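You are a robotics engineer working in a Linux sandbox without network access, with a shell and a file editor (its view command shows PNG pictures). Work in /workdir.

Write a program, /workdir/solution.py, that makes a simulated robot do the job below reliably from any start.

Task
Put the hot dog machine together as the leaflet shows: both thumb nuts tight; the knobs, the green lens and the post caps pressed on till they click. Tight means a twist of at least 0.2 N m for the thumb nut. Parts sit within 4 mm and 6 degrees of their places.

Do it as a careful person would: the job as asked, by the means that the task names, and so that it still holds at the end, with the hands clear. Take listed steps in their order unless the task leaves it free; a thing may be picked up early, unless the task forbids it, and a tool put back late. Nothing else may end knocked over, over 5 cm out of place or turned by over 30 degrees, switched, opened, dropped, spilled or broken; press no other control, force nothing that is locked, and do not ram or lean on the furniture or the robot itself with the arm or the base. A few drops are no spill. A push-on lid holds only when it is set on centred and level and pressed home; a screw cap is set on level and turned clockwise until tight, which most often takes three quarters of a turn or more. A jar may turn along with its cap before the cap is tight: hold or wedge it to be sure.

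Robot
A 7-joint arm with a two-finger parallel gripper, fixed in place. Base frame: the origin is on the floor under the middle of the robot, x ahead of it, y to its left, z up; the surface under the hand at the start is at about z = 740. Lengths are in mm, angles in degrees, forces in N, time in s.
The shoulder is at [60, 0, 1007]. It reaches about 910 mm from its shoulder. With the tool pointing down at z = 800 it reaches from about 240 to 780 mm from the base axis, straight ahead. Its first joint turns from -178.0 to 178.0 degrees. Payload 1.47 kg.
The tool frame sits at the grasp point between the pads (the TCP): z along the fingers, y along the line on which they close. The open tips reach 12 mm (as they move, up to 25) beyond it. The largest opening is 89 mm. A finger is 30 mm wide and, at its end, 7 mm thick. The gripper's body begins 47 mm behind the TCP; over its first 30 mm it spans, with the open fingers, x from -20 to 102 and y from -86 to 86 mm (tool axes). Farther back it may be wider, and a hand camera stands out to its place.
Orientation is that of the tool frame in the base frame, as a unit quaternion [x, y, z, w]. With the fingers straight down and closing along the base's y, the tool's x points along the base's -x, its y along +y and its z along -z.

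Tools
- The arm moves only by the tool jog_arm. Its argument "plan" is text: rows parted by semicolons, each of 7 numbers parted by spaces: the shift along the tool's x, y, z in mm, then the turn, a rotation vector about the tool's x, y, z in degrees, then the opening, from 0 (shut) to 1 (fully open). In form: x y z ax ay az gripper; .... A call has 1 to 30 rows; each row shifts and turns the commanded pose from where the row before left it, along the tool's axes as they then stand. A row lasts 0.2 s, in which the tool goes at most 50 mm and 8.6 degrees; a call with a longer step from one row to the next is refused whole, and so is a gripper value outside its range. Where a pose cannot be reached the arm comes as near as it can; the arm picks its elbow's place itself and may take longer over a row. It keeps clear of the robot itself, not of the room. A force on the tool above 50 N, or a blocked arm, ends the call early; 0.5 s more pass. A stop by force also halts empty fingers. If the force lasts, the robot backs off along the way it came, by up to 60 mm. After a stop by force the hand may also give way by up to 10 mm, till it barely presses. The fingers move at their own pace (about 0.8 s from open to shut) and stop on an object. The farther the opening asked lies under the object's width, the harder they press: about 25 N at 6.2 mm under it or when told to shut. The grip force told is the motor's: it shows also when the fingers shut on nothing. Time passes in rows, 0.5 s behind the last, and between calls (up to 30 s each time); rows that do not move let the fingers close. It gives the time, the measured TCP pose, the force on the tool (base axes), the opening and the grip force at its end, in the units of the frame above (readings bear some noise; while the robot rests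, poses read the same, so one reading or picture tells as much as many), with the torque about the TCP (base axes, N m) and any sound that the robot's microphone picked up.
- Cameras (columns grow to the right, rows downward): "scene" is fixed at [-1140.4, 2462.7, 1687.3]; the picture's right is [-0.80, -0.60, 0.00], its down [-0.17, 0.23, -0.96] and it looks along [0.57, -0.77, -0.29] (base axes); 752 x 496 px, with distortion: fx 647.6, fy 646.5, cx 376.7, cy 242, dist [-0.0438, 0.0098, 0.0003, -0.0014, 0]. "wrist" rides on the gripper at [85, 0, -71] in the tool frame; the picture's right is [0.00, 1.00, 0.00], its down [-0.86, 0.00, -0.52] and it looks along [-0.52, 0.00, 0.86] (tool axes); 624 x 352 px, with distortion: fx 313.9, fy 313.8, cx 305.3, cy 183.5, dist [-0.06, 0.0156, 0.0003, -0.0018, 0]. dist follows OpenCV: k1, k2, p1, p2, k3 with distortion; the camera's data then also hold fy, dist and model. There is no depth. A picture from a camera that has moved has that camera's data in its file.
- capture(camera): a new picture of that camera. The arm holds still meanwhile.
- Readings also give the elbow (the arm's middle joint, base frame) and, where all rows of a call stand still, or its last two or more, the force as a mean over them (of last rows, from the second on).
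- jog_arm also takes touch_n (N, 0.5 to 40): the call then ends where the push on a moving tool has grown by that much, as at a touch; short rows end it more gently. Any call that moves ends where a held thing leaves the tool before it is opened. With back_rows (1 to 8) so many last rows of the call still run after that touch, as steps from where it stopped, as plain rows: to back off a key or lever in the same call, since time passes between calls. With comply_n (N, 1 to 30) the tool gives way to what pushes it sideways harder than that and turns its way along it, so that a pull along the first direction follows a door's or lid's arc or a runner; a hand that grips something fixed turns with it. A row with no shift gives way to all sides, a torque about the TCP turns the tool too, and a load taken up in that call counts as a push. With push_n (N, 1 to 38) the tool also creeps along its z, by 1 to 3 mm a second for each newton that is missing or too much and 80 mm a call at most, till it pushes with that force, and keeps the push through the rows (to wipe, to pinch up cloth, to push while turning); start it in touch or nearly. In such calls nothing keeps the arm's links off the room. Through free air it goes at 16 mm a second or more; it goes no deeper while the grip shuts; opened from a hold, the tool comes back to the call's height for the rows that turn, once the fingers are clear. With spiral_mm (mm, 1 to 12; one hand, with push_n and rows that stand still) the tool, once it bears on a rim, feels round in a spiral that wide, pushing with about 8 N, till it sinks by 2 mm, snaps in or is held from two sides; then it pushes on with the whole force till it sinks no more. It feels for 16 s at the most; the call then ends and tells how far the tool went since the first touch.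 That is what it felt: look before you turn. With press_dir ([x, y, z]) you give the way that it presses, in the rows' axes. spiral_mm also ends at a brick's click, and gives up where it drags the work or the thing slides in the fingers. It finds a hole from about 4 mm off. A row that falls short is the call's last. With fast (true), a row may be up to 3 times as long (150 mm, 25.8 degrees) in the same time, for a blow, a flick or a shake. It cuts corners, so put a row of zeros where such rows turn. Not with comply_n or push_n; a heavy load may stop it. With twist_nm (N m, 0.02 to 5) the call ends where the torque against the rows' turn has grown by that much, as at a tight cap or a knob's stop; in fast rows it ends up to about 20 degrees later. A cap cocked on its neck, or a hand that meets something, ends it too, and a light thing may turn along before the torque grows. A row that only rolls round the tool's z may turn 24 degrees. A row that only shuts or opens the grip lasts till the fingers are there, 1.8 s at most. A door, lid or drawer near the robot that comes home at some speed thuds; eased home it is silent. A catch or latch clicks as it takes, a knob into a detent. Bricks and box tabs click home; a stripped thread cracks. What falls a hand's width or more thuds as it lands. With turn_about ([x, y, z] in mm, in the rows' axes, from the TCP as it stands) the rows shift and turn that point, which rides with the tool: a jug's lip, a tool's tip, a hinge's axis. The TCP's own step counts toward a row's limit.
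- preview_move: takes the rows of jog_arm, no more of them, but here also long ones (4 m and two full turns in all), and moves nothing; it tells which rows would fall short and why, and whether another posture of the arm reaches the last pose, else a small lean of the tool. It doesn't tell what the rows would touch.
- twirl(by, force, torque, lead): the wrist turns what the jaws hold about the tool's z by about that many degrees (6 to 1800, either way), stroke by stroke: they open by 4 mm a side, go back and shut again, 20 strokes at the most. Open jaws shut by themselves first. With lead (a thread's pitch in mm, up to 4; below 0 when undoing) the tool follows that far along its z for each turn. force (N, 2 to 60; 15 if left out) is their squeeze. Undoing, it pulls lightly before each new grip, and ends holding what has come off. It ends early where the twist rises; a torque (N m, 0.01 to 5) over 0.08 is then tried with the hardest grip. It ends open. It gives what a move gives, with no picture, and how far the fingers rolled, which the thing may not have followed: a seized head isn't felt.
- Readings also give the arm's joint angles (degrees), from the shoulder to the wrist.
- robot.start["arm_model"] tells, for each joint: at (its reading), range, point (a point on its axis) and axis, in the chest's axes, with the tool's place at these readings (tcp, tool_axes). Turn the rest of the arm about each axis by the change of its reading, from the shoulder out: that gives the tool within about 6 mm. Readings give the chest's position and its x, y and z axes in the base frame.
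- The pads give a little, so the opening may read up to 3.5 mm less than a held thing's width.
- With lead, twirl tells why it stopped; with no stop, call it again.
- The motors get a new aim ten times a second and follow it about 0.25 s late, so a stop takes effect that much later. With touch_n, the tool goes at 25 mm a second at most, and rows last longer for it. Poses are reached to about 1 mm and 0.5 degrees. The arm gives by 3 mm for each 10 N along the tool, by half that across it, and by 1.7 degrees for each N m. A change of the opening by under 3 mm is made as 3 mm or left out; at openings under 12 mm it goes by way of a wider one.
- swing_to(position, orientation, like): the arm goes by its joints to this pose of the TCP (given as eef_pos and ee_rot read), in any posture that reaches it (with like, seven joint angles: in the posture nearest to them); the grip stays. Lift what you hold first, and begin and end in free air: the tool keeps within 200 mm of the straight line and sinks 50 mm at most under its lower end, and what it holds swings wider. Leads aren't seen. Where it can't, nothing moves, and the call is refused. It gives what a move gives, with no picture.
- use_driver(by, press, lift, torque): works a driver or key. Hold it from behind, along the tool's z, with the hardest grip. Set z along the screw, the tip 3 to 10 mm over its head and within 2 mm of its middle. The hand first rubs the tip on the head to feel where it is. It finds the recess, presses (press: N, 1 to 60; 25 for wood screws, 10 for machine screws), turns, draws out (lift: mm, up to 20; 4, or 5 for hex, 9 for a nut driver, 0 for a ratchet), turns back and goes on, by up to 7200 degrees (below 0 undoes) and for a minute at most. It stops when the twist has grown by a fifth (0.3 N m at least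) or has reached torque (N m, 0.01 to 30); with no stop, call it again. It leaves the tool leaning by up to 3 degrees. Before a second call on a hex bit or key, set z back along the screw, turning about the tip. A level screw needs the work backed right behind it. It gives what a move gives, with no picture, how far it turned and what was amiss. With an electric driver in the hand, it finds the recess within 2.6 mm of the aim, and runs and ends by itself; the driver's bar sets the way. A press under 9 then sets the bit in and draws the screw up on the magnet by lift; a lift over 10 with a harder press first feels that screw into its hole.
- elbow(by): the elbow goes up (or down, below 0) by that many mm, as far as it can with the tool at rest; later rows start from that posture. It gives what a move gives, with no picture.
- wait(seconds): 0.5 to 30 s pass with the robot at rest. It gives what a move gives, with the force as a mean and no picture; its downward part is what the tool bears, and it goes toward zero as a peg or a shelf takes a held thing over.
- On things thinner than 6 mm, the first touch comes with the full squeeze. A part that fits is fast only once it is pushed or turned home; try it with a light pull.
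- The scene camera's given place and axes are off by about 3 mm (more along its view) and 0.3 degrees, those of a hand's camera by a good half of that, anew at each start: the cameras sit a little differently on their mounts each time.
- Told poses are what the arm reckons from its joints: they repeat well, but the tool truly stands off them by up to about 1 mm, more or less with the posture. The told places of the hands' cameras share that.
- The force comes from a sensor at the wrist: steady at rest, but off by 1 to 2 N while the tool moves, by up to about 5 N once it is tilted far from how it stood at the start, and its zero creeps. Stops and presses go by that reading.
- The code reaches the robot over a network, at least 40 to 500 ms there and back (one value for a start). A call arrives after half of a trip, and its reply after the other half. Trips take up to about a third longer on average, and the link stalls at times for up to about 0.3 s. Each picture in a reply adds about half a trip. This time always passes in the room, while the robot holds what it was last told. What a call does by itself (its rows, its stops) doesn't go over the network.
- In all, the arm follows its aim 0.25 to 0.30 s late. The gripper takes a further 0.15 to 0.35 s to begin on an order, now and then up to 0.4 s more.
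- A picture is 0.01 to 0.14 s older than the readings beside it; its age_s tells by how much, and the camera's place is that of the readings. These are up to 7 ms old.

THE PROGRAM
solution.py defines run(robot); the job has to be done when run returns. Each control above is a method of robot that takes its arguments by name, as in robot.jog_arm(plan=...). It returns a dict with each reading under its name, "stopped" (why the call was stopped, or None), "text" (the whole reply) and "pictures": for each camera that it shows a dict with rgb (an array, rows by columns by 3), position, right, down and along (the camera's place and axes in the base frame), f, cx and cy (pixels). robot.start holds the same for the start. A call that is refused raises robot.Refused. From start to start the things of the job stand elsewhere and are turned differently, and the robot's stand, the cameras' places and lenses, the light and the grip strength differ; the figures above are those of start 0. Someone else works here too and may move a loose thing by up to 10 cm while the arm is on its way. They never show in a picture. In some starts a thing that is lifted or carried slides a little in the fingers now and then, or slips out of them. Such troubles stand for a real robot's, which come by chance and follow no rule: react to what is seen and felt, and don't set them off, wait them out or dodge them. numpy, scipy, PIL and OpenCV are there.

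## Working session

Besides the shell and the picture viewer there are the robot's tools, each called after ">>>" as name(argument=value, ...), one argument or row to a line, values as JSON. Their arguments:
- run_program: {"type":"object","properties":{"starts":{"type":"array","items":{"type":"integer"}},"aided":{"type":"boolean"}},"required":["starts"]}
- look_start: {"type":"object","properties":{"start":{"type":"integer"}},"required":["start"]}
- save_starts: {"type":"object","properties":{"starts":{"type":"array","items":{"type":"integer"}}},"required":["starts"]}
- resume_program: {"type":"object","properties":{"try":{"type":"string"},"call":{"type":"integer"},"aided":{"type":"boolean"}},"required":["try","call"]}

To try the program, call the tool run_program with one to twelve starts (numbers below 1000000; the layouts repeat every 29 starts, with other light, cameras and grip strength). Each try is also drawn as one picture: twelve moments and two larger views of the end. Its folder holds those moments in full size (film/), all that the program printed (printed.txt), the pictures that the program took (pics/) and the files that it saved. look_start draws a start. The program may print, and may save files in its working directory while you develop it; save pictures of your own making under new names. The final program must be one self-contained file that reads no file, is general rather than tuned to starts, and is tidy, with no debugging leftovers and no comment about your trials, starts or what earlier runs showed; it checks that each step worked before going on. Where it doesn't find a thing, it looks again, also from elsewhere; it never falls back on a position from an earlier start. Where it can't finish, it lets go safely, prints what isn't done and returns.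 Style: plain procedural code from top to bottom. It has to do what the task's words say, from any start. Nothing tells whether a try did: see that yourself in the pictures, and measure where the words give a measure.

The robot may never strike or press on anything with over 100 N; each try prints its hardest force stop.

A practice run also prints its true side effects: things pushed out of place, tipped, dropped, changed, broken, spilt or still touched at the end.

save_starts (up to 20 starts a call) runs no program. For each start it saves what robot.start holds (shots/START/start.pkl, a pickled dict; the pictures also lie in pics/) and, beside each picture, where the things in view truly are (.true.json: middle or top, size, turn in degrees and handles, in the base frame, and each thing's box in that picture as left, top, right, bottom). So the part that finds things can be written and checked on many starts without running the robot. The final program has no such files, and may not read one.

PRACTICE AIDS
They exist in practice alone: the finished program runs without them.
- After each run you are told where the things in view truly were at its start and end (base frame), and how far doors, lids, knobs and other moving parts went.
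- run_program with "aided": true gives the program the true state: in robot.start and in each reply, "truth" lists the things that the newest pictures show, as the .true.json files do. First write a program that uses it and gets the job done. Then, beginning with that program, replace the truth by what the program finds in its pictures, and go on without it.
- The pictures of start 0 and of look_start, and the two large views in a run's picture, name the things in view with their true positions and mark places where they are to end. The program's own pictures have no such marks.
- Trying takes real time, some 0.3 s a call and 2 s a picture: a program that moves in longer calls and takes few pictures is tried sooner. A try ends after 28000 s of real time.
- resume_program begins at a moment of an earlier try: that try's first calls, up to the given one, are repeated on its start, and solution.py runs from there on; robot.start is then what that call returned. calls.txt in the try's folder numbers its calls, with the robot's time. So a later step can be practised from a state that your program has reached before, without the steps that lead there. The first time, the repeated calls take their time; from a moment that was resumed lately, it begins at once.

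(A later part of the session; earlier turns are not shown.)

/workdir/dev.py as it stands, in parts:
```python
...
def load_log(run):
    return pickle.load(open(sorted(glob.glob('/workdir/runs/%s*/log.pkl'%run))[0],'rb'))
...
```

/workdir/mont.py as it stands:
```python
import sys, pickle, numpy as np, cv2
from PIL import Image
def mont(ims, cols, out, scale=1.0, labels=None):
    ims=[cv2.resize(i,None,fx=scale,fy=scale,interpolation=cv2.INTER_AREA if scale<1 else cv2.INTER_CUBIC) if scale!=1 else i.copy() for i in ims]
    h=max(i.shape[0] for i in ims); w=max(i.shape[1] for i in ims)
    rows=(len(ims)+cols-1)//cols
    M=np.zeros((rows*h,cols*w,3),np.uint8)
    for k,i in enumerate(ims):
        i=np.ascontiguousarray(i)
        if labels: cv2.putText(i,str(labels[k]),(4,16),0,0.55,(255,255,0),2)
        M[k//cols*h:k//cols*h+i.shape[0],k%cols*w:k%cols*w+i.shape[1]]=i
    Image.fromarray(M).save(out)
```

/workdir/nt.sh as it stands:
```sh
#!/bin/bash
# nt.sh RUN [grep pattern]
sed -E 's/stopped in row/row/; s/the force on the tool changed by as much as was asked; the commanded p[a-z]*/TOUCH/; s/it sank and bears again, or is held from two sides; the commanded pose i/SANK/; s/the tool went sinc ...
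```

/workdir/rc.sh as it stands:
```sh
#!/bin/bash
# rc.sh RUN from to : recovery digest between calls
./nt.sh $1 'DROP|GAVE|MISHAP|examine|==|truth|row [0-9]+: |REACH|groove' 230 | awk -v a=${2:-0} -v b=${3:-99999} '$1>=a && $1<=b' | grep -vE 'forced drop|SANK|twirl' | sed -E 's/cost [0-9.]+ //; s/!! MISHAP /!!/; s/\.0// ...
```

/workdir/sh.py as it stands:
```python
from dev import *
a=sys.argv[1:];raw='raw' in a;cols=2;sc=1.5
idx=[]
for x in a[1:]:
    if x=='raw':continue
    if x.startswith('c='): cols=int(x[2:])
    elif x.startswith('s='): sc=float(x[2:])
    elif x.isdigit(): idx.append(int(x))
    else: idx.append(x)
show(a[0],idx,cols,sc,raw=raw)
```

>>> run_program(
  starts=[105,107,108,109,112,113,114,115,97,104],
  aided=true,
)

```text
start 105: the program ran to its end; ended at 1796 s after 555 calls; force stops 0; side effects: none; picture: runs/027_start105/film.png
truly, at the start (base frame, mm): hot dog machine middle [336.0, -35.0, 800.0], turned -87.0 degrees; grease tray middle [353.0, -320.0, 753.0], turned -4.0 degrees; steel roller middle [385.0, 357.0, 764.0], turned 0.0 degrees; steel roller middle [385.0, 315.0, 764.0], turned 0.0 degrees; steel roller middle [385.0, 271.0, 764.0], turned 0.0 degrees; steel roller middle [385.0, 225.0, 764.0], turned 0.0 degrees; steel roller middle [385.0, 181.0, 764.0], turned 0.0 degrees; bearing strip middle [302.0, 420.0, 754.0], turned 88.0 degrees; bearing cover middle [336.0, -455.0, 751.0], turned -87.0 degrees; guard post middle [530.0, 114.0, 823.0], turned 92.0 degrees; bearing strip middle [426.0, 528.0, 754.0], turned 145.0 degrees; bearing cover middle [304.0, -558.0, 751.0], turned -75.0 degrees; guard post middle [540.0, -260.0, 823.0], turned -88.0 degrees; guard pane middle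 [538.0, -73.0, 804.0], turned -88.0 degrees; thumb nut middle [564.0, -499.0, 747.0], turned -108.0 degrees; heat knob middle [555.0, -618.0, 750.0], turned -151.0 degrees
truly, at the end (base frame, mm): hot dog machine middle [336.0, -35.0, 800.0], turned -87.0 degrees; grease tray middle [369.0, -35.0, 803.0], turned -87.0 degrees; steel roller middle [404.0, -32.0, 835.0], turned -87.0 degrees; steel roller middle [368.0, -33.0, 835.0], turned -87.0 degrees; steel roller middle [332.0, -35.0, 835.0], turned -87.0 degrees; steel roller middle [296.0, -37.0, 835.0], turned -87.0 degrees; steel roller middle [440.0, -31.0, 835.0], turned -87.0 degrees; bearing strip middle [375.0, -169.0, 829.0], turned 93.0 degrees; bearing cover middle [362.0, 110.0, 836.0], turned 93.0 degrees; guard post middle [249.0, 109.0, 870.0], turned 93.0 degrees; bearing strip middle [362.0, 101.0, 829.0], turned 93.0 degrees; bearing cover middle [377.0, -177.0, 836.0], turned -87.0 degrees; guard post middle [263.0, -187.0, 870.0], turned -87.0 degrees; guard pane middle [256.0, -38.0, 877.0], turned -87.0 degrees; thumb nut middle [362.0, 117.0, 855.0], turned -72.0 degrees; heat knob middle [234.0, -100.0, 807.0], turned 17.0 degrees
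The hot dog machine is put together.
done 20 calls 554 pics 59 cpu 124

start 107: the program ran to its end; ended at 3020 s after 1082 calls; force stops 0; side effects: none; picture: runs/027_start107/film.png
truly, at the start (base frame, mm): hot dog machine middle [343.0, -37.0, 800.0], turned -89.0 degrees; grease tray middle [357.0, -333.0, 753.0], turned -175.0 degrees; steel roller middle [385.0, 357.0, 764.0], turned 0.0 degrees; steel roller middle [364.0, 535.0, 752.0], turned -171.0 degrees; steel roller middle [385.0, 271.0, 764.0], turned 0.0 degrees; steel roller middle [385.0, 225.0, 764.0], turned 0.0 degrees; steel roller middle [385.0, 181.0, 764.0], turned 0.0 degrees; bearing strip middle [362.0, 435.0, 754.0], turned 86.0 degrees; bearing cover middle [330.0, -463.0, 751.0], turned -90.0 degrees; guard post middle [581.0, 108.0, 823.0], turned 89.0 degrees; bearing strip middle [335.0, 470.0, 754.0], turned -90.0 degrees; guard post middle [572.0, -266.0, 823.0], turned -91.0 degrees; guard pane middle [579.0, -79.0, 804.0], turned -91.0 degrees; thumb nut middle [515.0, -523.0, 747.0], turned -168.0 degrees; heat knob middle [756.0, -424.0, 750.0], turned 42.0 degrees; post cap middle [652.0, -541.0, 748.0], turned -173.0 degrees
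truly, at the end (base frame, mm): hot dog machine middle [343.0, -37.0, 800.0], turned -89.0 degrees; grease tray middle [377.0, -37.0, 803.0], turned 91.0 degrees; steel roller middle [302.0, -37.0, 835.0], turned -89.0 degrees; steel roller middle [338.0, -36.0, 835.0], turned 91.0 degrees; steel roller middle [374.0, -36.0, 835.0], turned -89.0 degrees; steel roller middle [410.0, -35.0, 835.0], turned -89.0 degrees; steel roller middle [447.0, -34.0, 835.0], turned -89.0 degrees; bearing strip middle [372.0, 99.0, 829.0], turned 91.0 degrees; bearing cover middle [379.0, -180.0, 836.0], turned -89.0 degrees; guard post middle [260.0, 109.0, 870.0], turned 91.0 degrees; bearing strip middle [378.0, -172.0, 829.0], turned -89.0 degrees; bearing cover middle [374.0, 108.0, 836.0], turned 91.0 degrees; guard post middle [439.0, -250.0, 815.0], turned -91.0 degrees; guard pane middle [579.0, -79.0, 804.0], turned -91.0 degrees; thumb nut middle [379.0, -188.0, 855.0], turned -174.0 degrees; heat knob middle [239.0, -99.0, 807.0], turned 126.0 degrees
Trouble: there is no way to grip the lens
Trouble: there is no way to grip the lens
Trouble: there is no way to grip the lens
Trouble: there is no way to grip the lens
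Trouble: there is no way to grip the lens
Trouble: there is no way to grip the lens
Trouble: there is no way to grip the lens
Trouble: there is no way to grip the lens
Trouble: the arm was stopped on its way
Trouble: the arm was stopped on its way
find holder 0 of 1
Trouble: the arm was stopped on its way
Trouble: no post was found
Not done: post, pane, cap, cap
done 16 calls 1064 pics 255 cpu 706

start 108: the program ran to its end; ended at 2318 s after 799 calls; force stops 0; side effects: none; picture: runs/027_start108/film.png
truly, at the start (base frame, mm): hot dog machine middle [410.0, -47.0, 800.0], turned -92.0 degrees; grease tray middle [405.0, -330.0, 753.0], turned 0.0 degrees; steel roller middle [395.0, 351.0, 764.0], turned 5.0 degrees; steel roller middle [399.0, 309.0, 764.0], turned 5.0 degrees; steel roller middle [402.0, 265.0, 764.0], turned 5.0 degrees; steel roller middle [406.0, 219.0, 764.0], turned 5.0 degrees; steel roller middle [410.0, 175.0, 764.0], turned 5.0 degrees; bearing strip middle [396.0, 423.0, 754.0], turned -89.0 degrees; bearing cover middle [407.0, -655.0, 751.0], turned 76.0 degrees; guard post middle [606.0, 160.0, 823.0], turned 89.0 degrees; bearing strip middle [422.0, 545.0, 754.0], turned -86.0 degrees; bearing cover middle [362.0, -467.0, 751.0], turned 89.0 degrees; guard post middle [600.0, -214.0, 823.0], turned -91.0 degrees; guard pane middle [606.0, -27.0, 804.0], turned -91.0 degrees; heat knob middle [616.0, -489.0, 750.0], turned 13.0 degrees; heat knob middle [699.0, -232.0, 750.0], turned -134.0 degrees
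truly, at the end (base frame, mm): hot dog machine middle [410.0, -47.0, 800.0], turned -92.0 degrees; grease tray middle [443.0, -45.0, 803.0], turned -92.0 degrees; steel roller middle [479.0, -47.0, 835.0], turned -92.0 degrees; steel roller middle [442.0, -46.0, 835.0], turned -92.0 degrees; steel roller middle [406.0, -45.0, 835.0], turned -92.0 degrees; steel roller middle [371.0, -44.0, 835.0], turned -92.0 degrees; steel roller middle [514.0, -48.0, 835.0], turned -92.0 degrees; bearing strip middle [446.0, 88.0, 829.0], turned -92.0 degrees; bearing cover middle [439.0, -192.0, 836.0], turned -92.0 degrees; guard post middle [334.0, 104.0, 870.0], turned 88.0 degrees; bearing strip middle [438.0, -183.0, 829.0], turned -92.0 degrees; bearing cover middle [448.0, 97.0, 836.0], turned 88.0 degrees; guard post middle [325.0, -192.0, 870.0], turned -92.0 degrees; guard pane middle [329.0, -43.0, 877.0], turned -92.0 degrees; thumb nut middle [447.0, 103.0, 855.0], turned 41.0 degrees; heat knob middle [302.0, -103.0, 807.0], turned -109.0 degrees
Trouble: the fingers met something beside the roller
Trouble: the arm was stopped on its way
Trouble: the arm was stopped on its way
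Trouble: the arm was stopped on its way
Trouble: the cover is not where it was
Trouble: the arm was stopped on its way
Trouble: the knob is not where it was
The hot dog machine is put together.
done 20 calls 792 pics 127 cpu 248

start 109: the program ran to its end; ended at 1565 s after 563 calls; force stops 0; side effects: none; picture: runs/027_start109/film.png
truly, at the start (base frame, mm): hot dog machine middle [339.0, 44.0, 800.0], turned -92.0 degrees; grease tray middle [411.0, -229.0, 753.0], turned 2.0 degrees; steel roller middle [319.0, 466.0, 764.0], turned 2.0 degrees; steel roller middle [320.0, 424.0, 764.0], turned 2.0 degrees; steel roller middle [321.0, 380.0, 764.0], turned 2.0 degrees; steel roller middle [323.0, 334.0, 764.0], turned 2.0 degrees; steel roller middle [324.0, 290.0, 764.0], turned 2.0 degrees; bearing strip middle [330.0, 559.0, 754.0], turned -77.0 degrees; bearing cover middle [321.0, -362.0, 751.0], turned -91.0 degrees; guard post middle [544.0, 313.0, 823.0], turned 90.0 degrees; bearing strip middle [344.0, 651.0, 754.0], turned 92.0 degrees; bearing cover middle [576.0, -514.0, 751.0], turned 95.0 degrees; guard post middle [546.0, -61.0, 823.0], turned -90.0 degrees; guard pane middle [548.0, 126.0, 804.0], turned -90.0 degrees; heat knob middle [704.0, -372.0, 750.0], turned -38.0 degrees; post cap middle [432.0, -446.0, 748.0], turned -140.0 degrees
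truly, at the end (base frame, mm): hot dog machine middle [339.0, 44.0, 800.0], turned -92.0 degrees; grease tray middle [373.0, 44.0, 803.0], turned 88.0 degrees; steel roller middle [443.0, 41.0, 835.0], turned 88.0 degrees; steel roller middle [407.0, 42.0, 835.0], turned 88.0 degrees; steel roller middle [371.0, 43.0, 835.0], turned 88.0 degrees; steel roller middle [335.0, 45.0, 835.0], turned 88.0 degrees; steel roller middle [299.0, 45.0, 835.0], turned 88.0 degrees; bearing strip middle [375.0, 179.0, 829.0], turned -92.0 degrees; bearing cover middle [375.0, 186.0, 836.0], turned 88.0 degrees; guard post middle [255.0, -102.0, 870.0], turned -92.0 degrees; bearing strip middle [367.0, -92.0, 829.0], turned -92.0 degrees; bearing cover middle [369.0, -100.0, 836.0], turned -92.0 degrees; guard post middle [263.0, 194.0, 870.0], turned 89.0 degrees; guard pane middle [259.0, 47.0, 877.0], turned -92.0 degrees; thumb nut middle [368.0, -108.0, 855.0], turned 128.0 degrees; heat knob middle [232.0, -13.0, 807.0], turned -173.0 degrees
Trouble: the nut is not where it was
The hot dog machine is put together.
done 20 calls 560 pics 67 cpu 119

start 112: the program ran to its end; ended at 3258 s after 1113 calls; force stops 0; side effects: none; picture: runs/027_start112/film.png
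truly, at the start (base frame, mm): hot dog machine middle [410.0, 44.0, 800.0], turned -88.0 degrees; grease tray middle [444.0, -229.0, 753.0], turned -1.0 degrees; steel roller middle [436.0, 445.0, 764.0], turned -7.0 degrees; steel roller middle [431.0, 404.0, 764.0], turned -7.0 degrees; steel roller middle [425.0, 360.0, 764.0], turned -7.0 degrees; steel roller middle [419.0, 314.0, 764.0], turned -7.0 degrees; steel roller middle [413.0, 271.0, 764.0], turned -7.0 degrees; bearing strip middle [464.0, 527.0, 754.0], turned -89.0 degrees; bearing cover middle [453.0, -374.0, 751.0], turned -83.0 degrees; guard post middle [619.0, 248.0, 823.0], turned 91.0 degrees; bearing strip middle [391.0, 645.0, 754.0], turned -51.0 degrees; bearing cover middle [368.0, -533.0, 751.0], turned 21.0 degrees; guard post middle [626.0, -126.0, 823.0], turned -89.0 degrees; guard pane middle [625.0, 61.0, 804.0], turned -89.0 degrees; thumb nut middle [459.0, -474.0, 747.0], turned 139.0 degrees; heat knob middle [727.0, 38.0, 750.0], turned 123.0 degrees
truly, at the end (base frame, mm): hot dog machine middle [410.0, 44.0, 800.0], turned -88.0 degrees; grease tray middle [443.0, 45.0, 803.0], turned 92.0 degrees; steel roller middle [514.0, 47.0, 835.0], turned 92.0 degrees; steel roller middle [478.0, 47.0, 835.0], turned 92.0 degrees; steel roller middle [406.0, 45.0, 835.0], turned 92.0 degrees; steel roller middle [370.0, 43.0, 835.0], turned 92.0 degrees; steel roller middle [442.0, 45.0, 835.0], turned 92.0 degrees; bearing strip middle [438.0, 181.0, 829.0], turned -88.0 degrees; bearing cover middle [448.0, -98.0, 836.0], turned -88.0 degrees; guard post middle [619.0, 248.0, 823.0], turned 91.0 degrees; bearing strip middle [447.0, -89.0, 829.0], turned 92.0 degrees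; bearing cover middle [437.0, 190.0, 836.0], turned 92.0 degrees; guard post middle [556.0, -127.0, 763.0], turned -89.0 degrees; guard pane middle [625.0, 61.0, 804.0], turned -89.0 degrees; thumb nut middle [448.0, -105.0, 855.0], turned 149.0 degrees; heat knob middle [303.0, 101.0, 807.0], turned 150.0 degrees
Trouble: the arm was stopped on its way
find holder 0 of 1
Trouble: there is no way to grip the post
find holder 0 of 1
Trouble: there is no way to grip the post
find holder 0 of 1
Trouble: there is no way to grip the post
find holder 0 of 1
Trouble: there is no way to grip the post
find holder 0 of 1
Trouble: there is no way to grip the post
find holder 0 of 1
Trouble: there is no way to grip the post
find holder 0 of 1
Trouble: there is no way to grip the post
find holder 0 of 1
Trouble: there is no way to grip the post
find holder 0 of 1
Trouble: there is no way to grip the post
find holder 0 of 1
Trouble: there is no way to grip the post
find holder 0 of 1
Trouble: there is no way to grip the post
find holder 0 of 1
Trouble: there is no way to grip the post
find holder 0 of 1
Trouble: there is no way to grip the post
find holder 0 of 1
Trouble: there is no way to grip the post
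find holder 0 of 1
Trouble: there is no way to grip the post
Not done: post, post, pane, cap, cap
done 15 calls 1104 pics 270 cpu 517

start 113: the program ran to its end; ended at 1626 s after 564 calls; force stops 0; side effects: none; picture: runs/027_start113/film.png
truly, at the start (base frame, mm): hot dog machine middle [390.0, -8.0, 800.0], turned -93.0 degrees; grease tray middle [442.0, -280.0, 753.0], turned 0.0 degrees; steel roller middle [443.0, 399.0, 764.0], turned -14.0 degrees; steel roller middle [432.0, 359.0, 764.0], turned -14.0 degrees; steel roller middle [421.0, 316.0, 764.0], turned -14.0 degrees; steel roller middle [410.0, 271.0, 764.0], turned -14.0 degrees; steel roller middle [399.0, 229.0, 764.0], turned -14.0 degrees; bearing strip middle [371.0, 603.0, 754.0], turned 95.0 degrees; bearing cover middle [317.0, -474.0, 751.0], turned -172.0 degrees; guard post middle [605.0, 187.0, 823.0], turned 90.0 degrees; bearing strip middle [342.0, 545.0, 754.0], turned 93.0 degrees; bearing cover middle [525.0, -562.0, 751.0], turned -82.0 degrees; guard post middle [605.0, -187.0, 823.0], turned -90.0 degrees; guard pane middle [607.0, 0.0, 804.0], turned -90.0 degrees; thumb nut middle [627.0, -240.0, 747.0], turned -61.0 degrees; heat knob middle [711.0, -231.0, 750.0], turned -148.0 degrees
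truly, at the end (base frame, mm): hot dog machine middle [390.0, -8.0, 800.0], turned -93.0 degrees; grease tray middle [423.0, -8.0, 803.0], turned 87.0 degrees; steel roller middle [493.0, -12.0, 835.0], turned 87.0 degrees; steel roller middle [457.0, -11.0, 835.0], turned 87.0 degrees; steel roller middle [422.0, -9.0, 835.0], turned 87.0 degrees; steel roller middle [385.0, -7.0, 835.0], turned 87.0 degrees; steel roller middle [349.0, -6.0, 835.0], turned 87.0 degrees; bearing strip middle [428.0, 125.0, 829.0], turned 87.0 degrees; bearing cover middle [428.0, 134.0, 836.0], turned 87.0 degrees; guard post middle [302.0, -152.0, 870.0], turned -93.0 degrees; bearing strip middle [415.0, -145.0, 829.0], turned 87.0 degrees; bearing cover middle [416.0, -154.0, 836.0], turned -93.0 degrees; guard post middle [316.0, 144.0, 870.0], turned 87.0 degrees; guard pane middle [309.0, -5.0, 877.0], turned -93.0 degrees; thumb nut middle [415.0, -161.0, 855.0], turned -70.0 degrees; heat knob middle [281.0, -63.0, 807.0], turned -152.0 degrees
Trouble: the strip is not where it was
The hot dog machine is put together.
done 20 calls 562 pics 66 cpu 128

start 114: the program ran to its end; ended at 1648 s after 554 calls; force stops 0; side effects: none; picture: runs/027_start114/film.png
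truly, at the start (base frame, mm): hot dog machine middle [393.0, 108.0, 800.0], turned -86.0 degrees; grease tray middle [418.0, -181.0, 753.0], turned 1.0 degrees; steel roller middle [440.0, 584.0, 752.0], turned -178.0 degrees; steel roller middle [354.0, 492.0, 764.0], turned -1.0 degrees; steel roller middle [353.0, 448.0, 764.0], turned -1.0 degrees; steel roller middle [352.0, 402.0, 764.0], turned -1.0 degrees; steel roller middle [351.0, 358.0, 764.0], turned -1.0 degrees; bearing strip middle [377.0, 681.0, 754.0], turned -84.0 degrees; bearing cover middle [445.0, -303.0, 751.0], turned -90.0 degrees; guard post middle [604.0, 314.0, 823.0], turned 86.0 degrees; bearing strip middle [398.0, 627.0, 754.0], turned -84.0 degrees; bearing cover middle [418.0, -460.0, 751.0], turned 76.0 degrees; guard post middle [574.0, -59.0, 823.0], turned -94.0 degrees; guard pane middle [592.0, 127.0, 804.0], turned -94.0 degrees; heat knob middle [671.0, 8.0, 750.0], turned -27.0 degrees; heat knob middle [761.0, -86.0, 750.0], turned -69.0 degrees
truly, at the end (base frame, mm): hot dog machine middle [393.0, 108.0, 800.0], turned -86.0 degrees; grease tray middle [427.0, 109.0, 803.0], turned 94.0 degrees; steel roller middle [497.0, 115.0, 835.0], turned -86.0 degrees; steel roller middle [389.0, 107.0, 835.0], turned 94.0 degrees; steel roller middle [353.0, 104.0, 835.0], turned 94.0 degrees; steel roller middle [461.0, 112.0, 835.0], turned 94.0 degrees; steel roller middle [425.0, 110.0, 835.0], turned 94.0 degrees; bearing cover middle [437.0, -33.0, 836.0], turned -86.0 degrees; guard post middle [324.0, -46.0, 870.0], turned -86.0 degrees; bearing strip middle [415.0, 246.0, 829.0], turned 94.0 degrees; bearing cover middle [415.0, 254.0, 836.0], turned 94.0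 degrees; guard post middle [302.0, 249.0, 870.0], turned 94.0 degrees; guard pane middle [313.0, 101.0, 877.0], turned -86.0 degrees; thumb nut middle [437.0, -40.0, 855.0], turned 28.0 degrees; heat knob middle [284.0, 160.0, 807.0], turned 8.0 degrees; post cap middle [302.0, 250.0, 946.0], turned 16.0 degrees
Trouble: the fingers met something beside the cover
The hot dog machine is put together.
done 20 calls 551 pics 66 cpu 118

start 115: the program ran to its end; ended at 1442 s after 513 calls; force stops 0; side effects: none; picture: runs/027_start115/film.png
truly, at the start (base frame, mm): hot dog machine middle [346.0, 114.0, 800.0], turned -90.0 degrees; grease tray middle [337.0, -160.0, 753.0], turned 2.0 degrees; steel roller middle [364.0, 504.0, 764.0], turned 2.0 degrees; steel roller middle [365.0, 462.0, 764.0], turned 2.0 degrees; steel roller middle [366.0, 418.0, 764.0], turned 2.0 degrees; steel roller middle [368.0, 372.0, 764.0], turned 2.0 degrees; steel roller middle [369.0, 328.0, 764.0], turned 2.0 degrees; bearing strip middle [373.0, 592.0, 754.0], turned 104.0 degrees; bearing cover middle [379.0, -316.0, 751.0], turned -82.0 degrees; guard post middle [555.0, 300.0, 823.0], turned 94.0 degrees; bearing strip middle [585.0, 558.0, 754.0], turned 14.0 degrees; guard post middle [583.0, -73.0, 823.0], turned -86.0 degrees; guard pane middle [572.0, 114.0, 804.0], turned -86.0 degrees; post cap middle [675.0, -132.0, 748.0], turned -136.0 degrees; lamp lens middle [677.0, 125.0, 747.0], turned -131.0 degrees; roller rest middle [366.0, 417.0, 751.0], turned 2.0 degrees
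truly, at the end (base frame, mm): hot dog machine middle [346.0, 114.0, 800.0], turned -90.0 degrees; grease tray middle [379.0, 115.0, 803.0], turned 90.0 degrees; steel roller middle [414.0, 114.0, 835.0], turned 90.0 degrees; steel roller middle [378.0, 115.0, 835.0], turned 90.0 degrees; steel roller middle [343.0, 114.0, 835.0], turned 90.0 degrees; steel roller middle [306.0, 114.0, 835.0], turned 90.0 degrees; steel roller middle [450.0, 114.0, 835.0], turned 90.0 degrees; bearing strip middle [378.0, 250.0, 829.0], turned 90.0 degrees; bearing cover middle [380.0, -29.0, 836.0], turned -90.0 degrees; guard post middle [266.0, -34.0, 870.0], turned -90.0 degrees; bearing cover middle [379.0, 258.0, 836.0], turned 90.0 degrees; guard post middle [265.0, 262.0, 870.0], turned 90.0 degrees; guard pane middle [265.0, 114.0, 877.0], turned -90.0 degrees; heat knob middle [241.0, 54.0, 807.0], turned 168.0 degrees; post cap middle [265.0, 262.0, 945.0], turned 162.0 degrees; heat knob middle [241.0, 174.0, 807.0], turned 122.0 degrees
The hot dog machine is put together.
done 20 calls 511 pics 59 cpu 120

start 97: the program ran to its end; ended at 1970 s after 715 calls; force stops 0; side effects: none; picture: runs/027_start97/film.png
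truly, at the start (base frame, mm): hot dog machine middle [360.0, -98.0, 800.0], turned -95.0 degrees; grease tray middle [363.0, -385.0, 753.0], turned -3.0 degrees; steel roller middle [343.0, 309.0, 764.0], turned -7.0 degrees; steel roller middle [338.0, 268.0, 764.0], turned -7.0 degrees; steel roller middle [333.0, 224.0, 764.0], turned -7.0 degrees; steel roller middle [327.0, 179.0, 764.0], turned -7.0 degrees; steel roller middle [321.0, 135.0, 764.0], turned -7.0 degrees; bearing strip middle [322.0, 383.0, 754.0], turned -90.0 degrees; bearing cover middle [332.0, -519.0, 751.0], turned -88.0 degrees; guard post middle [566.0, 53.0, 823.0], turned 86.0 degrees; bearing strip middle [290.0, 502.0, 754.0], turned -51.0 degrees; bearing cover middle [339.0, -591.0, 751.0], turned 90.0 degrees; guard post middle [543.0, -320.0, 823.0], turned -94.0 degrees; guard pane middle [557.0, -134.0, 804.0], turned -94.0 degrees; thumb nut middle [594.0, -530.0, 747.0], turned 151.0 degrees; heat knob middle [661.0, -213.0, 750.0], turned -170.0 degrees
truly, at the end (base frame, mm): hot dog machine middle [360.0, -98.0, 800.0], turned -95.0 degrees; grease tray middle [392.0, -102.0, 803.0], turned -95.0 degrees; steel roller middle [463.0, -107.0, 835.0], turned -95.0 degrees; steel roller middle [427.0, -103.0, 835.0], turned -95.0 degrees; steel roller middle [391.0, -101.0, 835.0], turned -95.0 degrees; steel roller middle [355.0, -98.0, 835.0], turned -95.0 degrees; steel roller middle [319.0, -96.0, 835.0], turned -95.0 degrees; bearing strip middle [380.0, -236.0, 829.0], turned -95.0 degrees; bearing cover middle [381.0, -244.0, 836.0], turned -95.0 degrees; guard post middle [267.0, -239.0, 870.0], turned -95.0 degrees; bearing strip middle [402.0, 34.0, 829.0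], turned -95.0 degrees; bearing cover middle [404.0, 43.0, 836.0], turned 85.0 degrees; guard post middle [291.0, 56.0, 870.0], turned 85.0 degrees; guard pane middle [279.0, -91.0, 877.0], turned -95.0 degrees; thumb nut middle [404.0, 49.0, 855.0], turned 32.0 degrees; heat knob middle [259.0, -30.0, 807.0], turned 115.0 degrees
Trouble: the arm was stopped on its way
Trouble: the arm was stopped on its way
Trouble: the arm was stopped on its way
Trouble: the post is not where it was
find holder 0 of 1
The hot dog machine is put together.
done 20 calls 711 pics 104 cpu 158

start 104: the program ran to its end; ended at 2017 s after 692 calls; force stops 0; side effects: none; picture: runs/027_start104/film.png
truly, at the start (base frame, mm): hot dog machine middle [416.0, 114.0, 800.0], turned -88.0 degrees; grease tray middle [434.0, -159.0, 753.0], turned -3.0 degrees; steel roller middle [432.0, 510.0, 764.0], turned 1.0 degrees; steel roller middle [433.0, 468.0, 764.0], turned 1.0 degrees; steel roller middle [434.0, 424.0, 764.0], turned 1.0 degrees; steel roller middle [434.0, 378.0, 764.0], turned 1.0 degrees; steel roller middle [435.0, 334.0, 764.0], turned 1.0 degrees; bearing strip middle [393.0, 584.0, 754.0], turned -91.0 degrees; bearing cover middle [353.0, -341.0, 751.0], turned -87.0 degrees; guard post middle [605.0, 278.0, 823.0], turned 90.0 degrees; bearing strip middle [335.0, 703.0, 754.0], turned -139.0 degrees; bearing cover middle [468.0, -454.0, 751.0], turned 75.0 degrees; guard post middle [602.0, -96.0, 823.0], turned -90.0 degrees; guard pane middle [606.0, 91.0, 804.0], turned -90.0 degrees; thumb nut middle [616.0, -247.0, 747.0], turned -81.0 degrees; heat knob middle [701.0, -115.0, 750.0], turned 38.0 degrees
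truly, at the end (base frame, mm): hot dog machine middle [416.0, 114.0, 800.0], turned -88.0 degrees; grease tray middle [449.0, 115.0, 803.0], turned 92.0 degrees; steel roller middle [483.0, 116.0, 835.0], turned 92.0 degrees; steel roller middle [448.0, 114.0, 835.0], turned 92.0 degrees; steel roller middle [375.0, 112.0, 835.0], turned 92.0 degrees; steel roller middle [411.0, 113.0, 835.0], turned 92.0 degrees; steel roller middle [519.0, 117.0, 835.0], turned 92.0 degrees; bearing strip middle [443.0, 250.0, 829.0], turned -88.0 degrees; bearing cover middle [453.0, -28.0, 836.0], turned -88.0 degrees; guard post middle [340.0, -37.0, 870.0], turned -88.0 degrees; bearing cover middle [444.0, 258.0, 836.0], turned 92.0 degrees; guard post middle [331.0, 259.0, 870.0], turned 92.0 degrees; guard pane middle [335.0, 111.0, 877.0], turned -88.0 degrees; thumb nut middle [443.0, 265.0, 855.0], turned -42.0 degrees; heat knob middle [308.0, 170.0, 807.0], turned 79.0 degrees; post cap middle [331.0, 259.0, 945.0], turned -46.0 degrees
Trouble: the tray is not where it was
Trouble: the post is not where it was
find holder 0 of 1
The hot dog machine is put together.
done 20 calls 688 pics 106 cpu 162
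```

```bash
cd /workdir; for r in 107 112; do echo "--- $r"; ./rc.sh 027_start$r 330 | head -48; done
```

```text
--- 107
352 ex lens [655 149 746] v40 True [655 148 746] yaw -8 tilt 0 True q0.79
352 truth [([654, 148, 747], -31, 0)]
352 !!there is no way to grip the lens tool [ 652 169 1016] open 88.9
374 ex lens [655 148 746] v46 True [655 148 746] yaw 5 tilt 0 True q0.84
374 !!there is no way to grip the lens tool [ 652 169 1015] open 88.9
392 ex lens [655 148 746] v52 True [655 149 746] yaw -2 tilt 0 True q0.84
392 !!there is no way to grip the lens tool [ 659 169 1036] open 88.9
411 ex lens [655 148 746] v58 True [655 148 746] yaw 9 tilt 0 True q0.83
411 !!there is no way to grip the lens tool [ 650 169 1006] open 88.9
433 ex lens [655 149 746] v64 True [655 149 746] yaw -7 tilt 0 True q0.79
433 !!there is no way to grip the lens tool [ 651 169 1016] open 88.9
451 ex lens [656 148 746] v70 True [655 148 746] yaw -9 tilt 0 True q0.81
451 !!there is no way to grip the lens tool [ 662 168 1005] open 88.9
471 ex lens [655 149 746] v76 True [655 148 746] yaw 3 tilt 0 True q0.80
471 !!there is no way to grip the lens tool [ 645 167 1006] open 88.9
488 ex lens [655 149 746] v82 True [655 148 746] yaw 0 tilt 0 True q0.81
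488 == lens at [655 148 740] open 32 roll -95 -64 lean 23 23 fit_part
503  row 3: the arm was blocked (arm near the robot's body); the commanded pose is n {} open 24.7
503 !!the arm was stopped on its way tool [237 -38 826] open 24.7
525 ex lens [238 -39 804] v90 True [238 -39 804] yaw -1 tilt 1 False q0.87
532 == knob at [ 618 -381 740] open 50 roll 4 -5 lean 8 8 fit_part
555 == knob at [ 758 -423 740] open 50 roll -161 -48 lean 30 30 fit_part
578 == post at [582 110 748] open 34 roll -103 -118 lean 1 0 fit_part
600 groove 0
600 == post at [ 573 -265 748] open 34 roll 116 133 lean 0 0 fit_part
611  row 12: the held thing left the tool {} open 0
611 !!the arm was stopped on its way tool [ 405 -242 997] open 0
659 ex post [ 228 -161 869] v114 False q06
722 ex post [794 252 755] v135 False q0.49
730 ex post [181 307 749] v138 False q0.28
792 ex post [794 253 753] v159 False q0.43
802 ex post [871 113 881] v162 False q0.13
809 ex post [199 -89 841] v165 False q06
817 ex post [184 302 753] v168 False q0.29
870  REACH [ -17 64 0 28 0 87 -104] row 6 (row 6: the arm is stretched; short by 11 mm and 0 degrees) {} open 88.4
870 !!the arm was stopped on its way tool [ 739 -208 904] open 88.4
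934 ex post [180 365 749] v207 False q0.19
992 ex post [184 302 751] v228 False q0.30
1053 ex post [180 262 749] v249 False q0.27
1063 ex post [ 198 -105 859] v252 False q0.19
--- 112
349 == knob at [727 40 740] open 50 roll -3 -6 lean 0 0 fit_part
371 == knob at [ 751 -108 740] open 50 roll -6 6 lean 0 0 fit_part
394 == post at [ 626 -124 748] open 34 roll 104 -124 lean 0 0 fit_part
406  row 4: the held thing left the tool {} open 0
406 !!the arm was stopped on its way tool [ 626 -125 993] open 0
455 ex post [ 556 -126 749] v57 True [ 563 -126 749] yaw 2 tilt 90 False q0.61
455 truth [([556, -127, 763], -89, 101)]
455 !!there is no way to grip the post tool [ 555 -129 897] open 88.8
505 ex post [ 556 -126 763] v72 True [ 556 -126 762] yaw -3 tilt 102 False q0.90
505 !!there is no way to grip the post tool [ 555 -129 911] open 88.8
554 ex post [ 556 -126 762] v87 True [ 556 -126 763] yaw -2 tilt 102 False q0.85
554 !!there is no way to grip the post tool [ 556 -129 910] open 88.8
599 ex post [ 556 -126 762] v102 True [ 556 -126 763] yaw 1 tilt 102 False q0.91
599 !!there is no way to grip the post tool [ 554 -128 910] open 88.8
648 ex post [ 557 -126 749] v117 True [ 557 -126 756] yaw 36 tilt 95 False q0.53
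648 !!there is no way to grip the post tool [ 554 -128 897] open 88.8
696 ex post [ 557 -126 749] v132 True [ 557 -126 749] yaw -180 tilt 90 False q0.51
696 !!there is no way to grip the post tool [ 557 -129 897] open 88.8
740 ex post [ 556 -126 762] v147 True [ 556 -126 763] yaw -2 tilt 102 False q0.91
740 !!there is no way to grip the post tool [ 556 -129 910] open 88.8
785 ex post [ 556 -126 762] v162 True [ 556 -126 763] yaw -3 tilt 102 False q0.93
785 !!there is no way to grip the post tool [ 556 -129 911] open 88.8
828 ex post [ 556 -126 749] v177 True [ 563 -126 749] yaw 1 tilt 90 False q0.58
828 !!there is no way to grip the post tool [ 557 -129 897] open 88.8
870 ex post [ 556 -126 762] v192 True [ 556 -126 763] yaw 2 tilt 101 False q0.90
870 !!there is no way to grip the post tool [ 555 -129 910] open 88.8
912 ex post [ 556 -125 760] v207 True [ 556 -126 763] yaw -3 tilt 102 False q0.90
912 !!there is no way to grip the post tool [ 557 -128 908] open 88.8
961 ex post [ 556 -126 762] v222 True [ 556 -126 763] yaw -1 tilt 102 False q0.86
961 !!there is no way to grip the post tool [ 556 -129 910] open 88.8
1009 ex post [ 556 -126 749] v237 True [ 557 -124 750] yaw 90 tilt 91 False q0.49
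1009 !!there is no way to grip the post tool [ 554 -127 897] open 88.8
1056 ex post [ 558 -126 749] v252 True [ 557 -124 749] yaw -178 tilt 90 False q0.50
1056 !!there is no way to grip the post tool [ 556 -128 897] open 88.8
1102 ex post [ 556 -126 762] v267 True [ 556 -126 763] yaw -2 tilt 102 False q0.88
1102 !!there is no way to grip the post tool [ 556 -129 910] open 88.8
```

```bash
cd /workdir && for r in 108 97 104 114; do echo "--- $r"; ./rc.sh 027_start$r | grep -B2 -A2 '!!' | head -42; done
```

```text
--- 108
165 == roller at [394 351 764] open 40 roll -42 -86 lean 0 10 fit_part
184 == roller at [410 179 752] open 40 roll -28 -86 lean 10 10 fit_part
191 !!the fingers met something beside the roller tool [413 180 774] open 40
209 ex roller [410 175 764] v32 True [410 175 764] yaw 5 tilt 0 True q0.71
209 truth [([410, 175, 764], 5, 6)]
--
225 == cover at [ 364 -458 740] open 58 roll 56 -16 lean 0 0 fit_part
238  REACH [-54 -47 38 160 30 64 -36] row 3 (row 3: the arm would meet the robot's body; short by 12 mm a {} open 42
238 !!the arm was stopped on its way tool [316 -69 902] open 42
240  REACH [-54 -48 38 159 30 65 -36] row 1 (row 1: the arm would meet the robot's body; short by 6 mm an {} open 42
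241  REACH [-55 -48 37 160 29 65 -36] row 2 (row 2: the arm would meet the robot's body; short by 4 mm an {} open 42
241 !!the arm was stopped on its way tool [313 -75 904] open 42
243  REACH [-55 -48 36 160 29 65 -36] row 1 (row 1: the arm would meet the robot's body; short by 7 mm an {} open 42
265 ex cover [ 363 -466 752] v41 True [ 363 -466 752] yaw 179 tilt 0 True q0.86
--
265 == cover at [ 363 -459 740] open 58 roll 56 -16 lean 0 0 fit_part
276  REACH [-54 -47 38 160 30 64 -36] row 3 (row 3: the arm would meet the robot's body; short by 11 mm a {} open 42
276 !!the arm was stopped on its way tool [317 -67 902] open 42
278  REACH [-54 -48 38 159 30 65 -36] row 1 (row 1: the arm would meet the robot's body; short by 6 mm an {} open 42
301 ex cover [ 363 -466 752] v49 True [ 362 -466 752] yaw 179 tilt 0 True q0.62
301 == cover at [ 362 -459 740] open 58 roll 56 -16 lean 0 0 fit_part
318 == cover at [ 407 -660 740] open 58 roll 51 28 lean 8 8 fit_part
323 !!the cover is not where it was tool [ 387 -648 862] open 88.8
347 ex cover [ 407 -655 752] v58 True [ 407 -655 752] yaw -14 tilt 0 True q0.76
347 truth [([407, -655, 751], 76, 0)]
--
363  row 2: the held thing left the tool {} open 0
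364  row 5: the held thing left the tool {} open 0
364 !!the arm was stopped on its way tool [ 490 -197 885] open 0
385 ex cover [ 494 -176 869] v66 True [ 500 -176 853] yaw 170 tilt 12 False q0.75
385 truth [([500, -177, 854], 80, 13)]
--
511 == lens at [731 -26 740] open 32 roll 2 -7 lean 0 0 fit_part
533 == knob at [ 227 -234 740] open 50 roll -35 -6 lean 0 0 fit_part
538 !!the knob is not where it was tool [ 226 -234 827] open 49.6
564 ex knob [ 207 -119 757] v89 False q05
579 ex knob [ 187 -145 757] v92 False q09
--- 97
79 == strip at [289 503 740] open 28 roll -26 -10 lean 0 0 fit_part
91  row 1: the held thing left the tool {} open 0
91 !!the arm was stopped on its way tool [308 516 794] open 0
111 ex strip [290 503 754] v25 True [290 503 754] yaw 38 tilt 0 True q0.84
111 truth [([290, 503, 754], -52, 0)]
--
258 == cover at [ 333 -526 740] open 58 roll 64 33 lean 0 0 fit_part
269  row 1: the held thing left the tool {} open 4
269 !!the arm was stopped on its way tool [ 331 -520 796] open 4
288 ex cover [ 330 -513 752] v44 True [ 330 -513 752] yaw 2 tilt 0 True q0.68
288 truth [([331, -513, 751], -88, 0)]
--
460 == knob at [ 661 -213 740] open 50 roll 4 4 lean 0 0 fit_part
474  row 8: the held thing left the tool {'heard': 'thud'} open 0
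474 !!the arm was stopped on its way tool [ 611 -181 901] open 0
494 ex knob [ 636 -184 750] v71 True [ 637 -183 750] yaw 3 tilt 0 True q0.83
494 truth [([637, -183, 750], 167, 0)]
--
562 groove 0
562 == post at [562 52 748] open 34 roll -100 135 lean 1 0 fit_part
565 !!the post is not where it was tool [567 53 955] open 49.6
592 == post at [566 53 748] open 34 roll -100 135 lean 0 0 fit_part
617 groove 0
--- 104
53 == tray at [ 436 -160 740] open 28 roll 21 75 lean 0 0 fit_part
63 !!the tray is not where it was tool [ 436 -160 773] open 28.3
88 ex tray [ 360 -191 753] v23 True [ 358 -190 753] yaw 177 tilt 0 True q0.94
88 truth [([358, -190, 753], -3, 0)]
--
414 == knob at [672 105 740] open 50 roll -10 6 lean 0 0 fit_part
435 == post at [599 -97 748] open 34 roll 99 -132 lean 0 0 fit_part
444 !!the post is not where it was tool [596 -98 895] open 33.6
491 ex post [348 -42 882] v66 False q08
499 ex post [342 -28 875] v69 False q0.10
--- 114
205 == cover at [ 420 -453 740] open 58 roll 38 -31 lean 0 0 fit_part
226 == cover at [ 445 -310 740] open 58 roll 38 9 lean 0 0 fit_part
234 !!the fingers met something beside the cover tool [ 444 -303 783] open 58
254 ex cover [ 479 -261 752] v35 True [ 479 -262 752] yaw 1 tilt 0 True q0.89
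254 truth [([480, -261, 751], -89, 0)]
```

```bash
cd /workdir && export OMP_NUM_THREADS=1 && python3 sh.py 027_start112 72 73 74 66 c=2 s=1.3 && cp tmp/a.png tmp/b.png && python3 - <<'EOF'
from dev import *
L=load_log('027_start107')
for i,l in enumerate(L[100:120],100): print(i,l['call'],l['tag'],[(t['centre'],t['yaw'],t['tilt']) for t in l['truth'] or [] if t['name']=='guard post'])
EOF
```

```text
100 604 look_from/look_above post [([260.0, 109.0, 870.0], 91.0, 0), ([572.0, -266.0, 823.0], -91.0, 0)]
101 608 pick_up/pick_up post [([260.0, 109.0, 870.0], 91.0, 0), ([572.0, -266.0, 823.0], -91.0, 0)]
102 617 look_from/look_at  [([260.0, 109.0, 870.0], 91.0, 0), ([439.0, -250.0, 815.0], -91.0, 0)]
103 619 look_from/look_at  [([260.0, 109.0, 870.0], 91.0, 0), ([439.0, -250.0, 815.0], -91.0, 0)]
104 622 look_from/look_at  [([260.0, 109.0, 870.0], 91.0, 0), ([439.0, -250.0, 815.0], -91.0, 0)]
105 627 look_from/look_at  [([260.0, 109.0, 870.0], 91.0, 0), ([439.0, -250.0, 815.0], -91.0, 0)]
106 629 look_from/look_at  [([260.0, 109.0, 870.0], 91.0, 0), ([439.0, -250.0, 815.0], -91.0, 0)]
107 631 look_from/look_at  [([260.0, 109.0, 870.0], 91.0, 0), ([439.0, -250.0, 815.0], -91.0, 0)]
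108 635 look_from/look_at  [([260.0, 109.0, 870.0], 91.0, 0), ([439.0, -250.0, 815.0], -91.0, 0)]
109 638 look_from/look_at  [([260.0, 109.0, 870.0], 91.0, 0), ([439.0, -250.0, 815.0], -91.0, 0)]
110 643 look_from/look_at  [([260.0, 109.0, 870.0], 91.0, 0), ([439.0, -250.0, 815.0], -91.0, 0)]
111 647 look_from/look_at  [([260.0, 109.0, 870.0], 91.0, 0), ([439.0, -250.0, 815.0], -91.0, 0)]
112 649 look_from/look_at  [([260.0, 109.0, 870.0], 91.0, 0), ([439.0, -250.0, 815.0], -91.0, 0)]
113 651 look_from/look_at  [([260.0, 109.0, 870.0], 91.0, 0), ([439.0, -250.0, 815.0], -91.0, 0)]
114 655 look_from/look_at  [([260.0, 109.0, 870.0], 91.0, 0), ([439.0, -250.0, 815.0], -91.0, 0)]
115 657 look_from/look_at  [([260.0, 109.0, 870.0], 91.0, 0), ([439.0, -250.0, 815.0], -91.0, 0)]
116 659 look_from/look_at  [([260.0, 109.0, 870.0], 91.0, 0), ([439.0, -250.0, 815.0], -91.0, 0)]
117 665 look_round/look_over_table  [([260.0, 109.0, 870.0], 91.0, 0), ([439.0, -250.0, 815.0], -91.0, 0)]
118 667 look_round/look_over_table  [([260.0, 109.0, 870.0], 91.0, 0), ([439.0, -250.0, 815.0], -91.0, 0)]
119 669 look_round/look_over_table  [([260.0, 109.0, 870.0], 91.0, 0), ([439.0, -250.0, 815.0], -91.0, 0)]
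```

View /workdir/tmp/b.png

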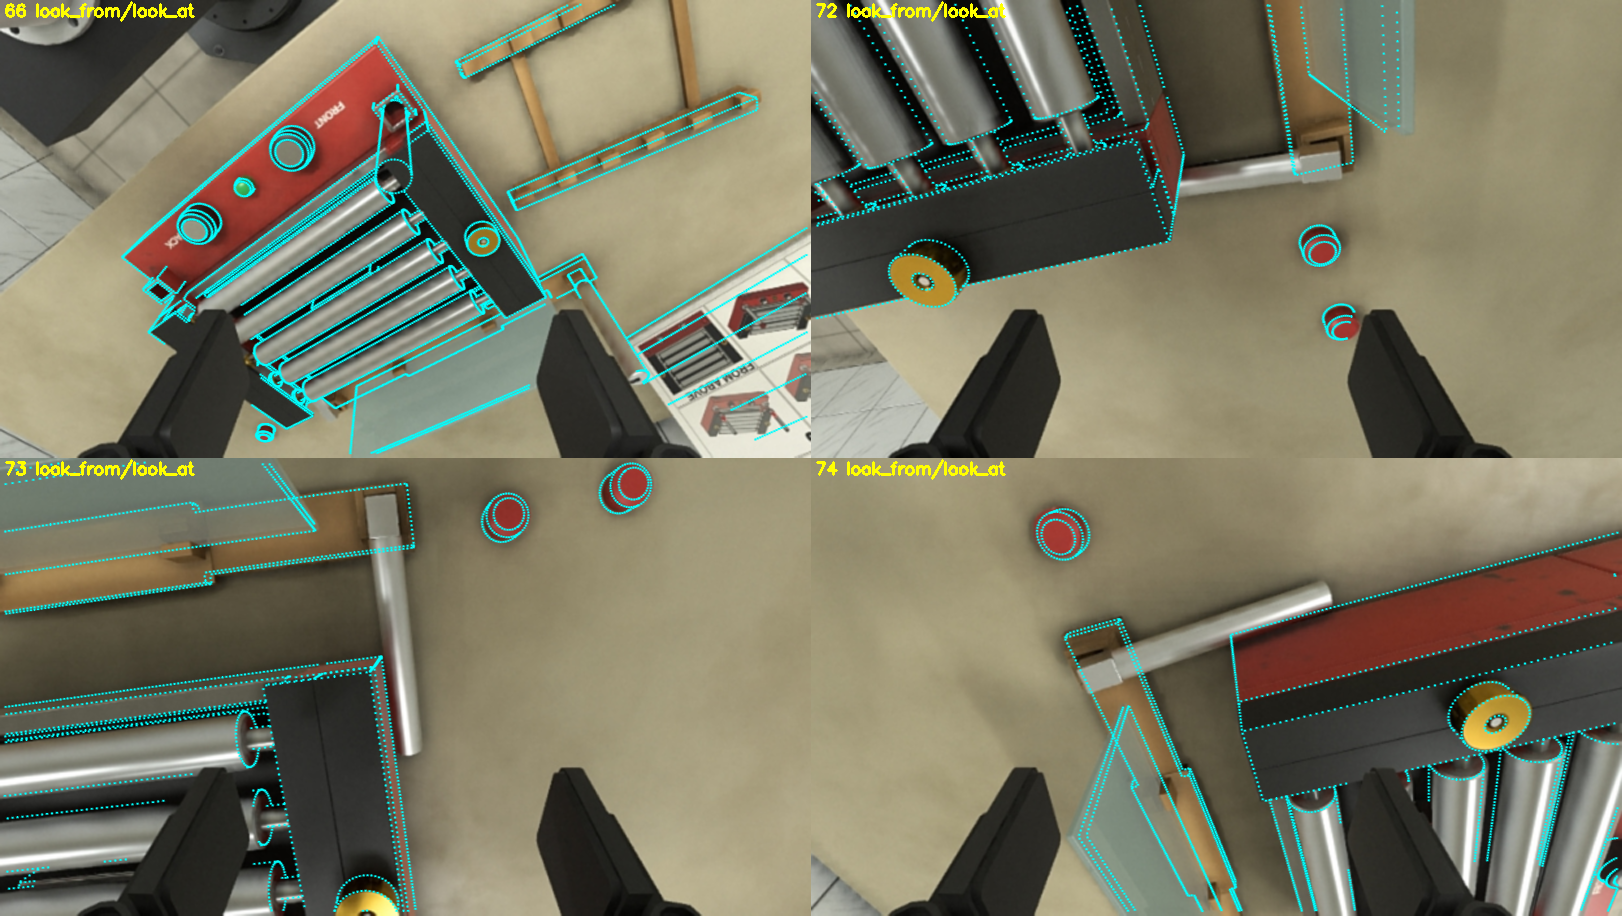

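```bash
cd /workdir && ./nt.sh 027_start104 . 150 | awk '$1>=435 && $1<=560' | grep -E 'fit|exam|find|!!|==' | head -24; ./nt.sh 027_start97 . 150 | awk '$1>=562 && $1<=605' | grep -E 'fit|exam|find|!!|=='; echo; for r in runs/027_*; do ./nt.sh ${r#runs/} 'fit refit (post|pane)' 100 | awk '{printf "%s %s %s %s %s| ", $5,$(NF-6),$(NF-5),$(NF-3),$NF}' | tr -d '[]'; echo; done
```

```text
435 1421 == post at [599. -97. 748.] cost 9.8 open 34 roll 99 -132 lean 0 0 fit_part
440 1432 fit refit post v52 [ 0.7 1.8 0. -0.1 -0.5 0. ] q0.43
444 1438 fit refit post v53 [-0.8 0.4 0. 0.3 0.4 -0. ] q0.39
444 1438 !! MISHAP the post is not where it was tool [596. -98. 895.] open 33.6
453 1455 find holder 0/1 []
465 1485 fit find_standing post v59 [ 3.4 -1.2 0. -0.1 -0.9 0. ] q0.28
475 1511 fit find_standing post v62 [-0.8 0.1 0. -0.1 -0. 0. ] q0.26
483 1533 fit find_standing post v65 [ 0.2 -0. 0. 0.1 0.3 0. ] q0.23
491 1568 examine post [348. -42. 882.] v66 False q0.08
499 1591 examine post [342. -28. 875.] v69 False q0.10
507 1615 examine post [317. -11. 845.] v72 False q0.07
515 1640 examine post [ 498. -367. 887.] v75 False q0.00
538 1674 find holder 1/1 [([604, 91, 740], 89)]
550 1715 fit find_standing post v89 [-2.4 -0.6 0. 0. 0.6 0. ] q0.82
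550 1715 == post at [602. -99. 748.] cost 11.6 open 34 roll 99 -132 lean 1 0 fit_part
555 1727 fit refit post v90 [ 0.4 0.1 0. -0.1 0.1 -0. ] q0.79
559 1732 fit refit post v91 [ 0.3 0.2 0. 0.1 -0.1 -0. ] q0.81
562 1641 fit view_post post v80 [-0. -0. 0. 0.6 0.2 -0. ] q0.76
562 1641 == post at [562. 52. 748.] cost 10.2 open 34 roll -100 135 lean 1 0 fit_part
565 1648 fit refit post v81 [-0.2 2.1 -0. 0.7 -0.2 0. ] q0.30
565 1648 !! MISHAP the post is not where it was tool [567. 53. 955.] open 49.6
575 1670 find holder 0/1 []
582 1693 fit find_standing post v87 [-0.1 -0.4 0. -0.4 -0.3 0. ] q0.23
592 1718 fit find_standing post v90 [ 0.9 -0.1 0. -0.1 -0.1 0. ] q0.68
592 1718 == post at [566. 53. 748.] cost 10.6 open 34 roll -100 135 lean 0 0 fit_part
596 1723 fit refit post v91 [ 0. 0.2 0. 0.1 0.1 -0. ] q0.58
600 1729 fit refit post v92 [-0.4 0.1 0. 0.1 0. 0. ] q0.66

post 1.8 0. -0.5 q0.43| post 0.4 0. 0.4 q0.39| post 0.1 0. 0.1 q0.79| post 0.2 0. -0.1 q0.81| post 0. 0. -0.1 q0.88| post -0.1 0. 0. q0.79| pane -0. -0. 0. q0.72| pane -0. -0. 0.5 q0.49| 
post 1.1 0. -0.3 q0.86| post -0.2 0. 0.2 q0.91| post 0.6 0. -0.4 q0.83| post -0.3 0. 0.5 q0.84| pane -0.7 0. -0. q0.92| pane 0.1 0. 0. q0.86| 
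post -0.1 -0. 0.2 q0.83| post 0. 0. 0.1 q0.78| post 0.3 0. -0.4 q0.84| post 0.2 0. 0.4 q0.79| 
post 1. 0. 0.9 q0.71| post 0.3 0. -0.3 q0.83| post 0. 0. -0.7 q0.72| post 0. 0. 0.1 q0.69| pane -0.1 -0. -0. q0.90| pane 0.4 0. 0. q0.96| 
post 0.7 0. -0.5 q0.78| post -0.4 -0. -0. q0.81| post 1.3 -0. 0.4 q0.82| post -0.2 0. -0.1 q0.85| pane 0. 0.2 0.5 q0.98| pane -0.8 -0. 0. q0.97| 
post -0.1 0. -0.2 q0.80| post -0. 0. 0.2 q0.88| 
post -0.9 0. -0.3 q0.81| post -0.2 0. 0.3 q0.82| post 1.1 0. -0.2 q0.78| post 0.1 -0. 0. q0.91| pane 0. -0.3 0.7 q0.52| pane 0. -0. 0.5 q0.45| 
post 0.9 0. 0. q0.72| post -0.2 0. -0.1 q0.80| post 0.2 0. 0.3 q0.73| post 0. -0. 0.1 q0.87| pane -0. 0. 0.1 q0.96| pane 0.3 0. -0. q0.96| 
post 1.2 0. -0.5 q0.84| post 0.2 0. 0.2 q0.88| post -0. 0. 0.6 q0.88| post 0.2 0. -0.2 q0.94| pane 0. 0. -0.1 q0.99| pane 1. 0. -0. q0.94| 
post 1.3 -0. -0.4 q0.74| post -0. 0. 0.3 q0.78| post 2.1 -0. -0.2 q0.30| post 0.2 0. 0.1 q0.58| post 0.1 0. 0. q0.66| pane 0. 0.7 0.3 q0.97| pane -0.2 0. -0. q0.94| 
```

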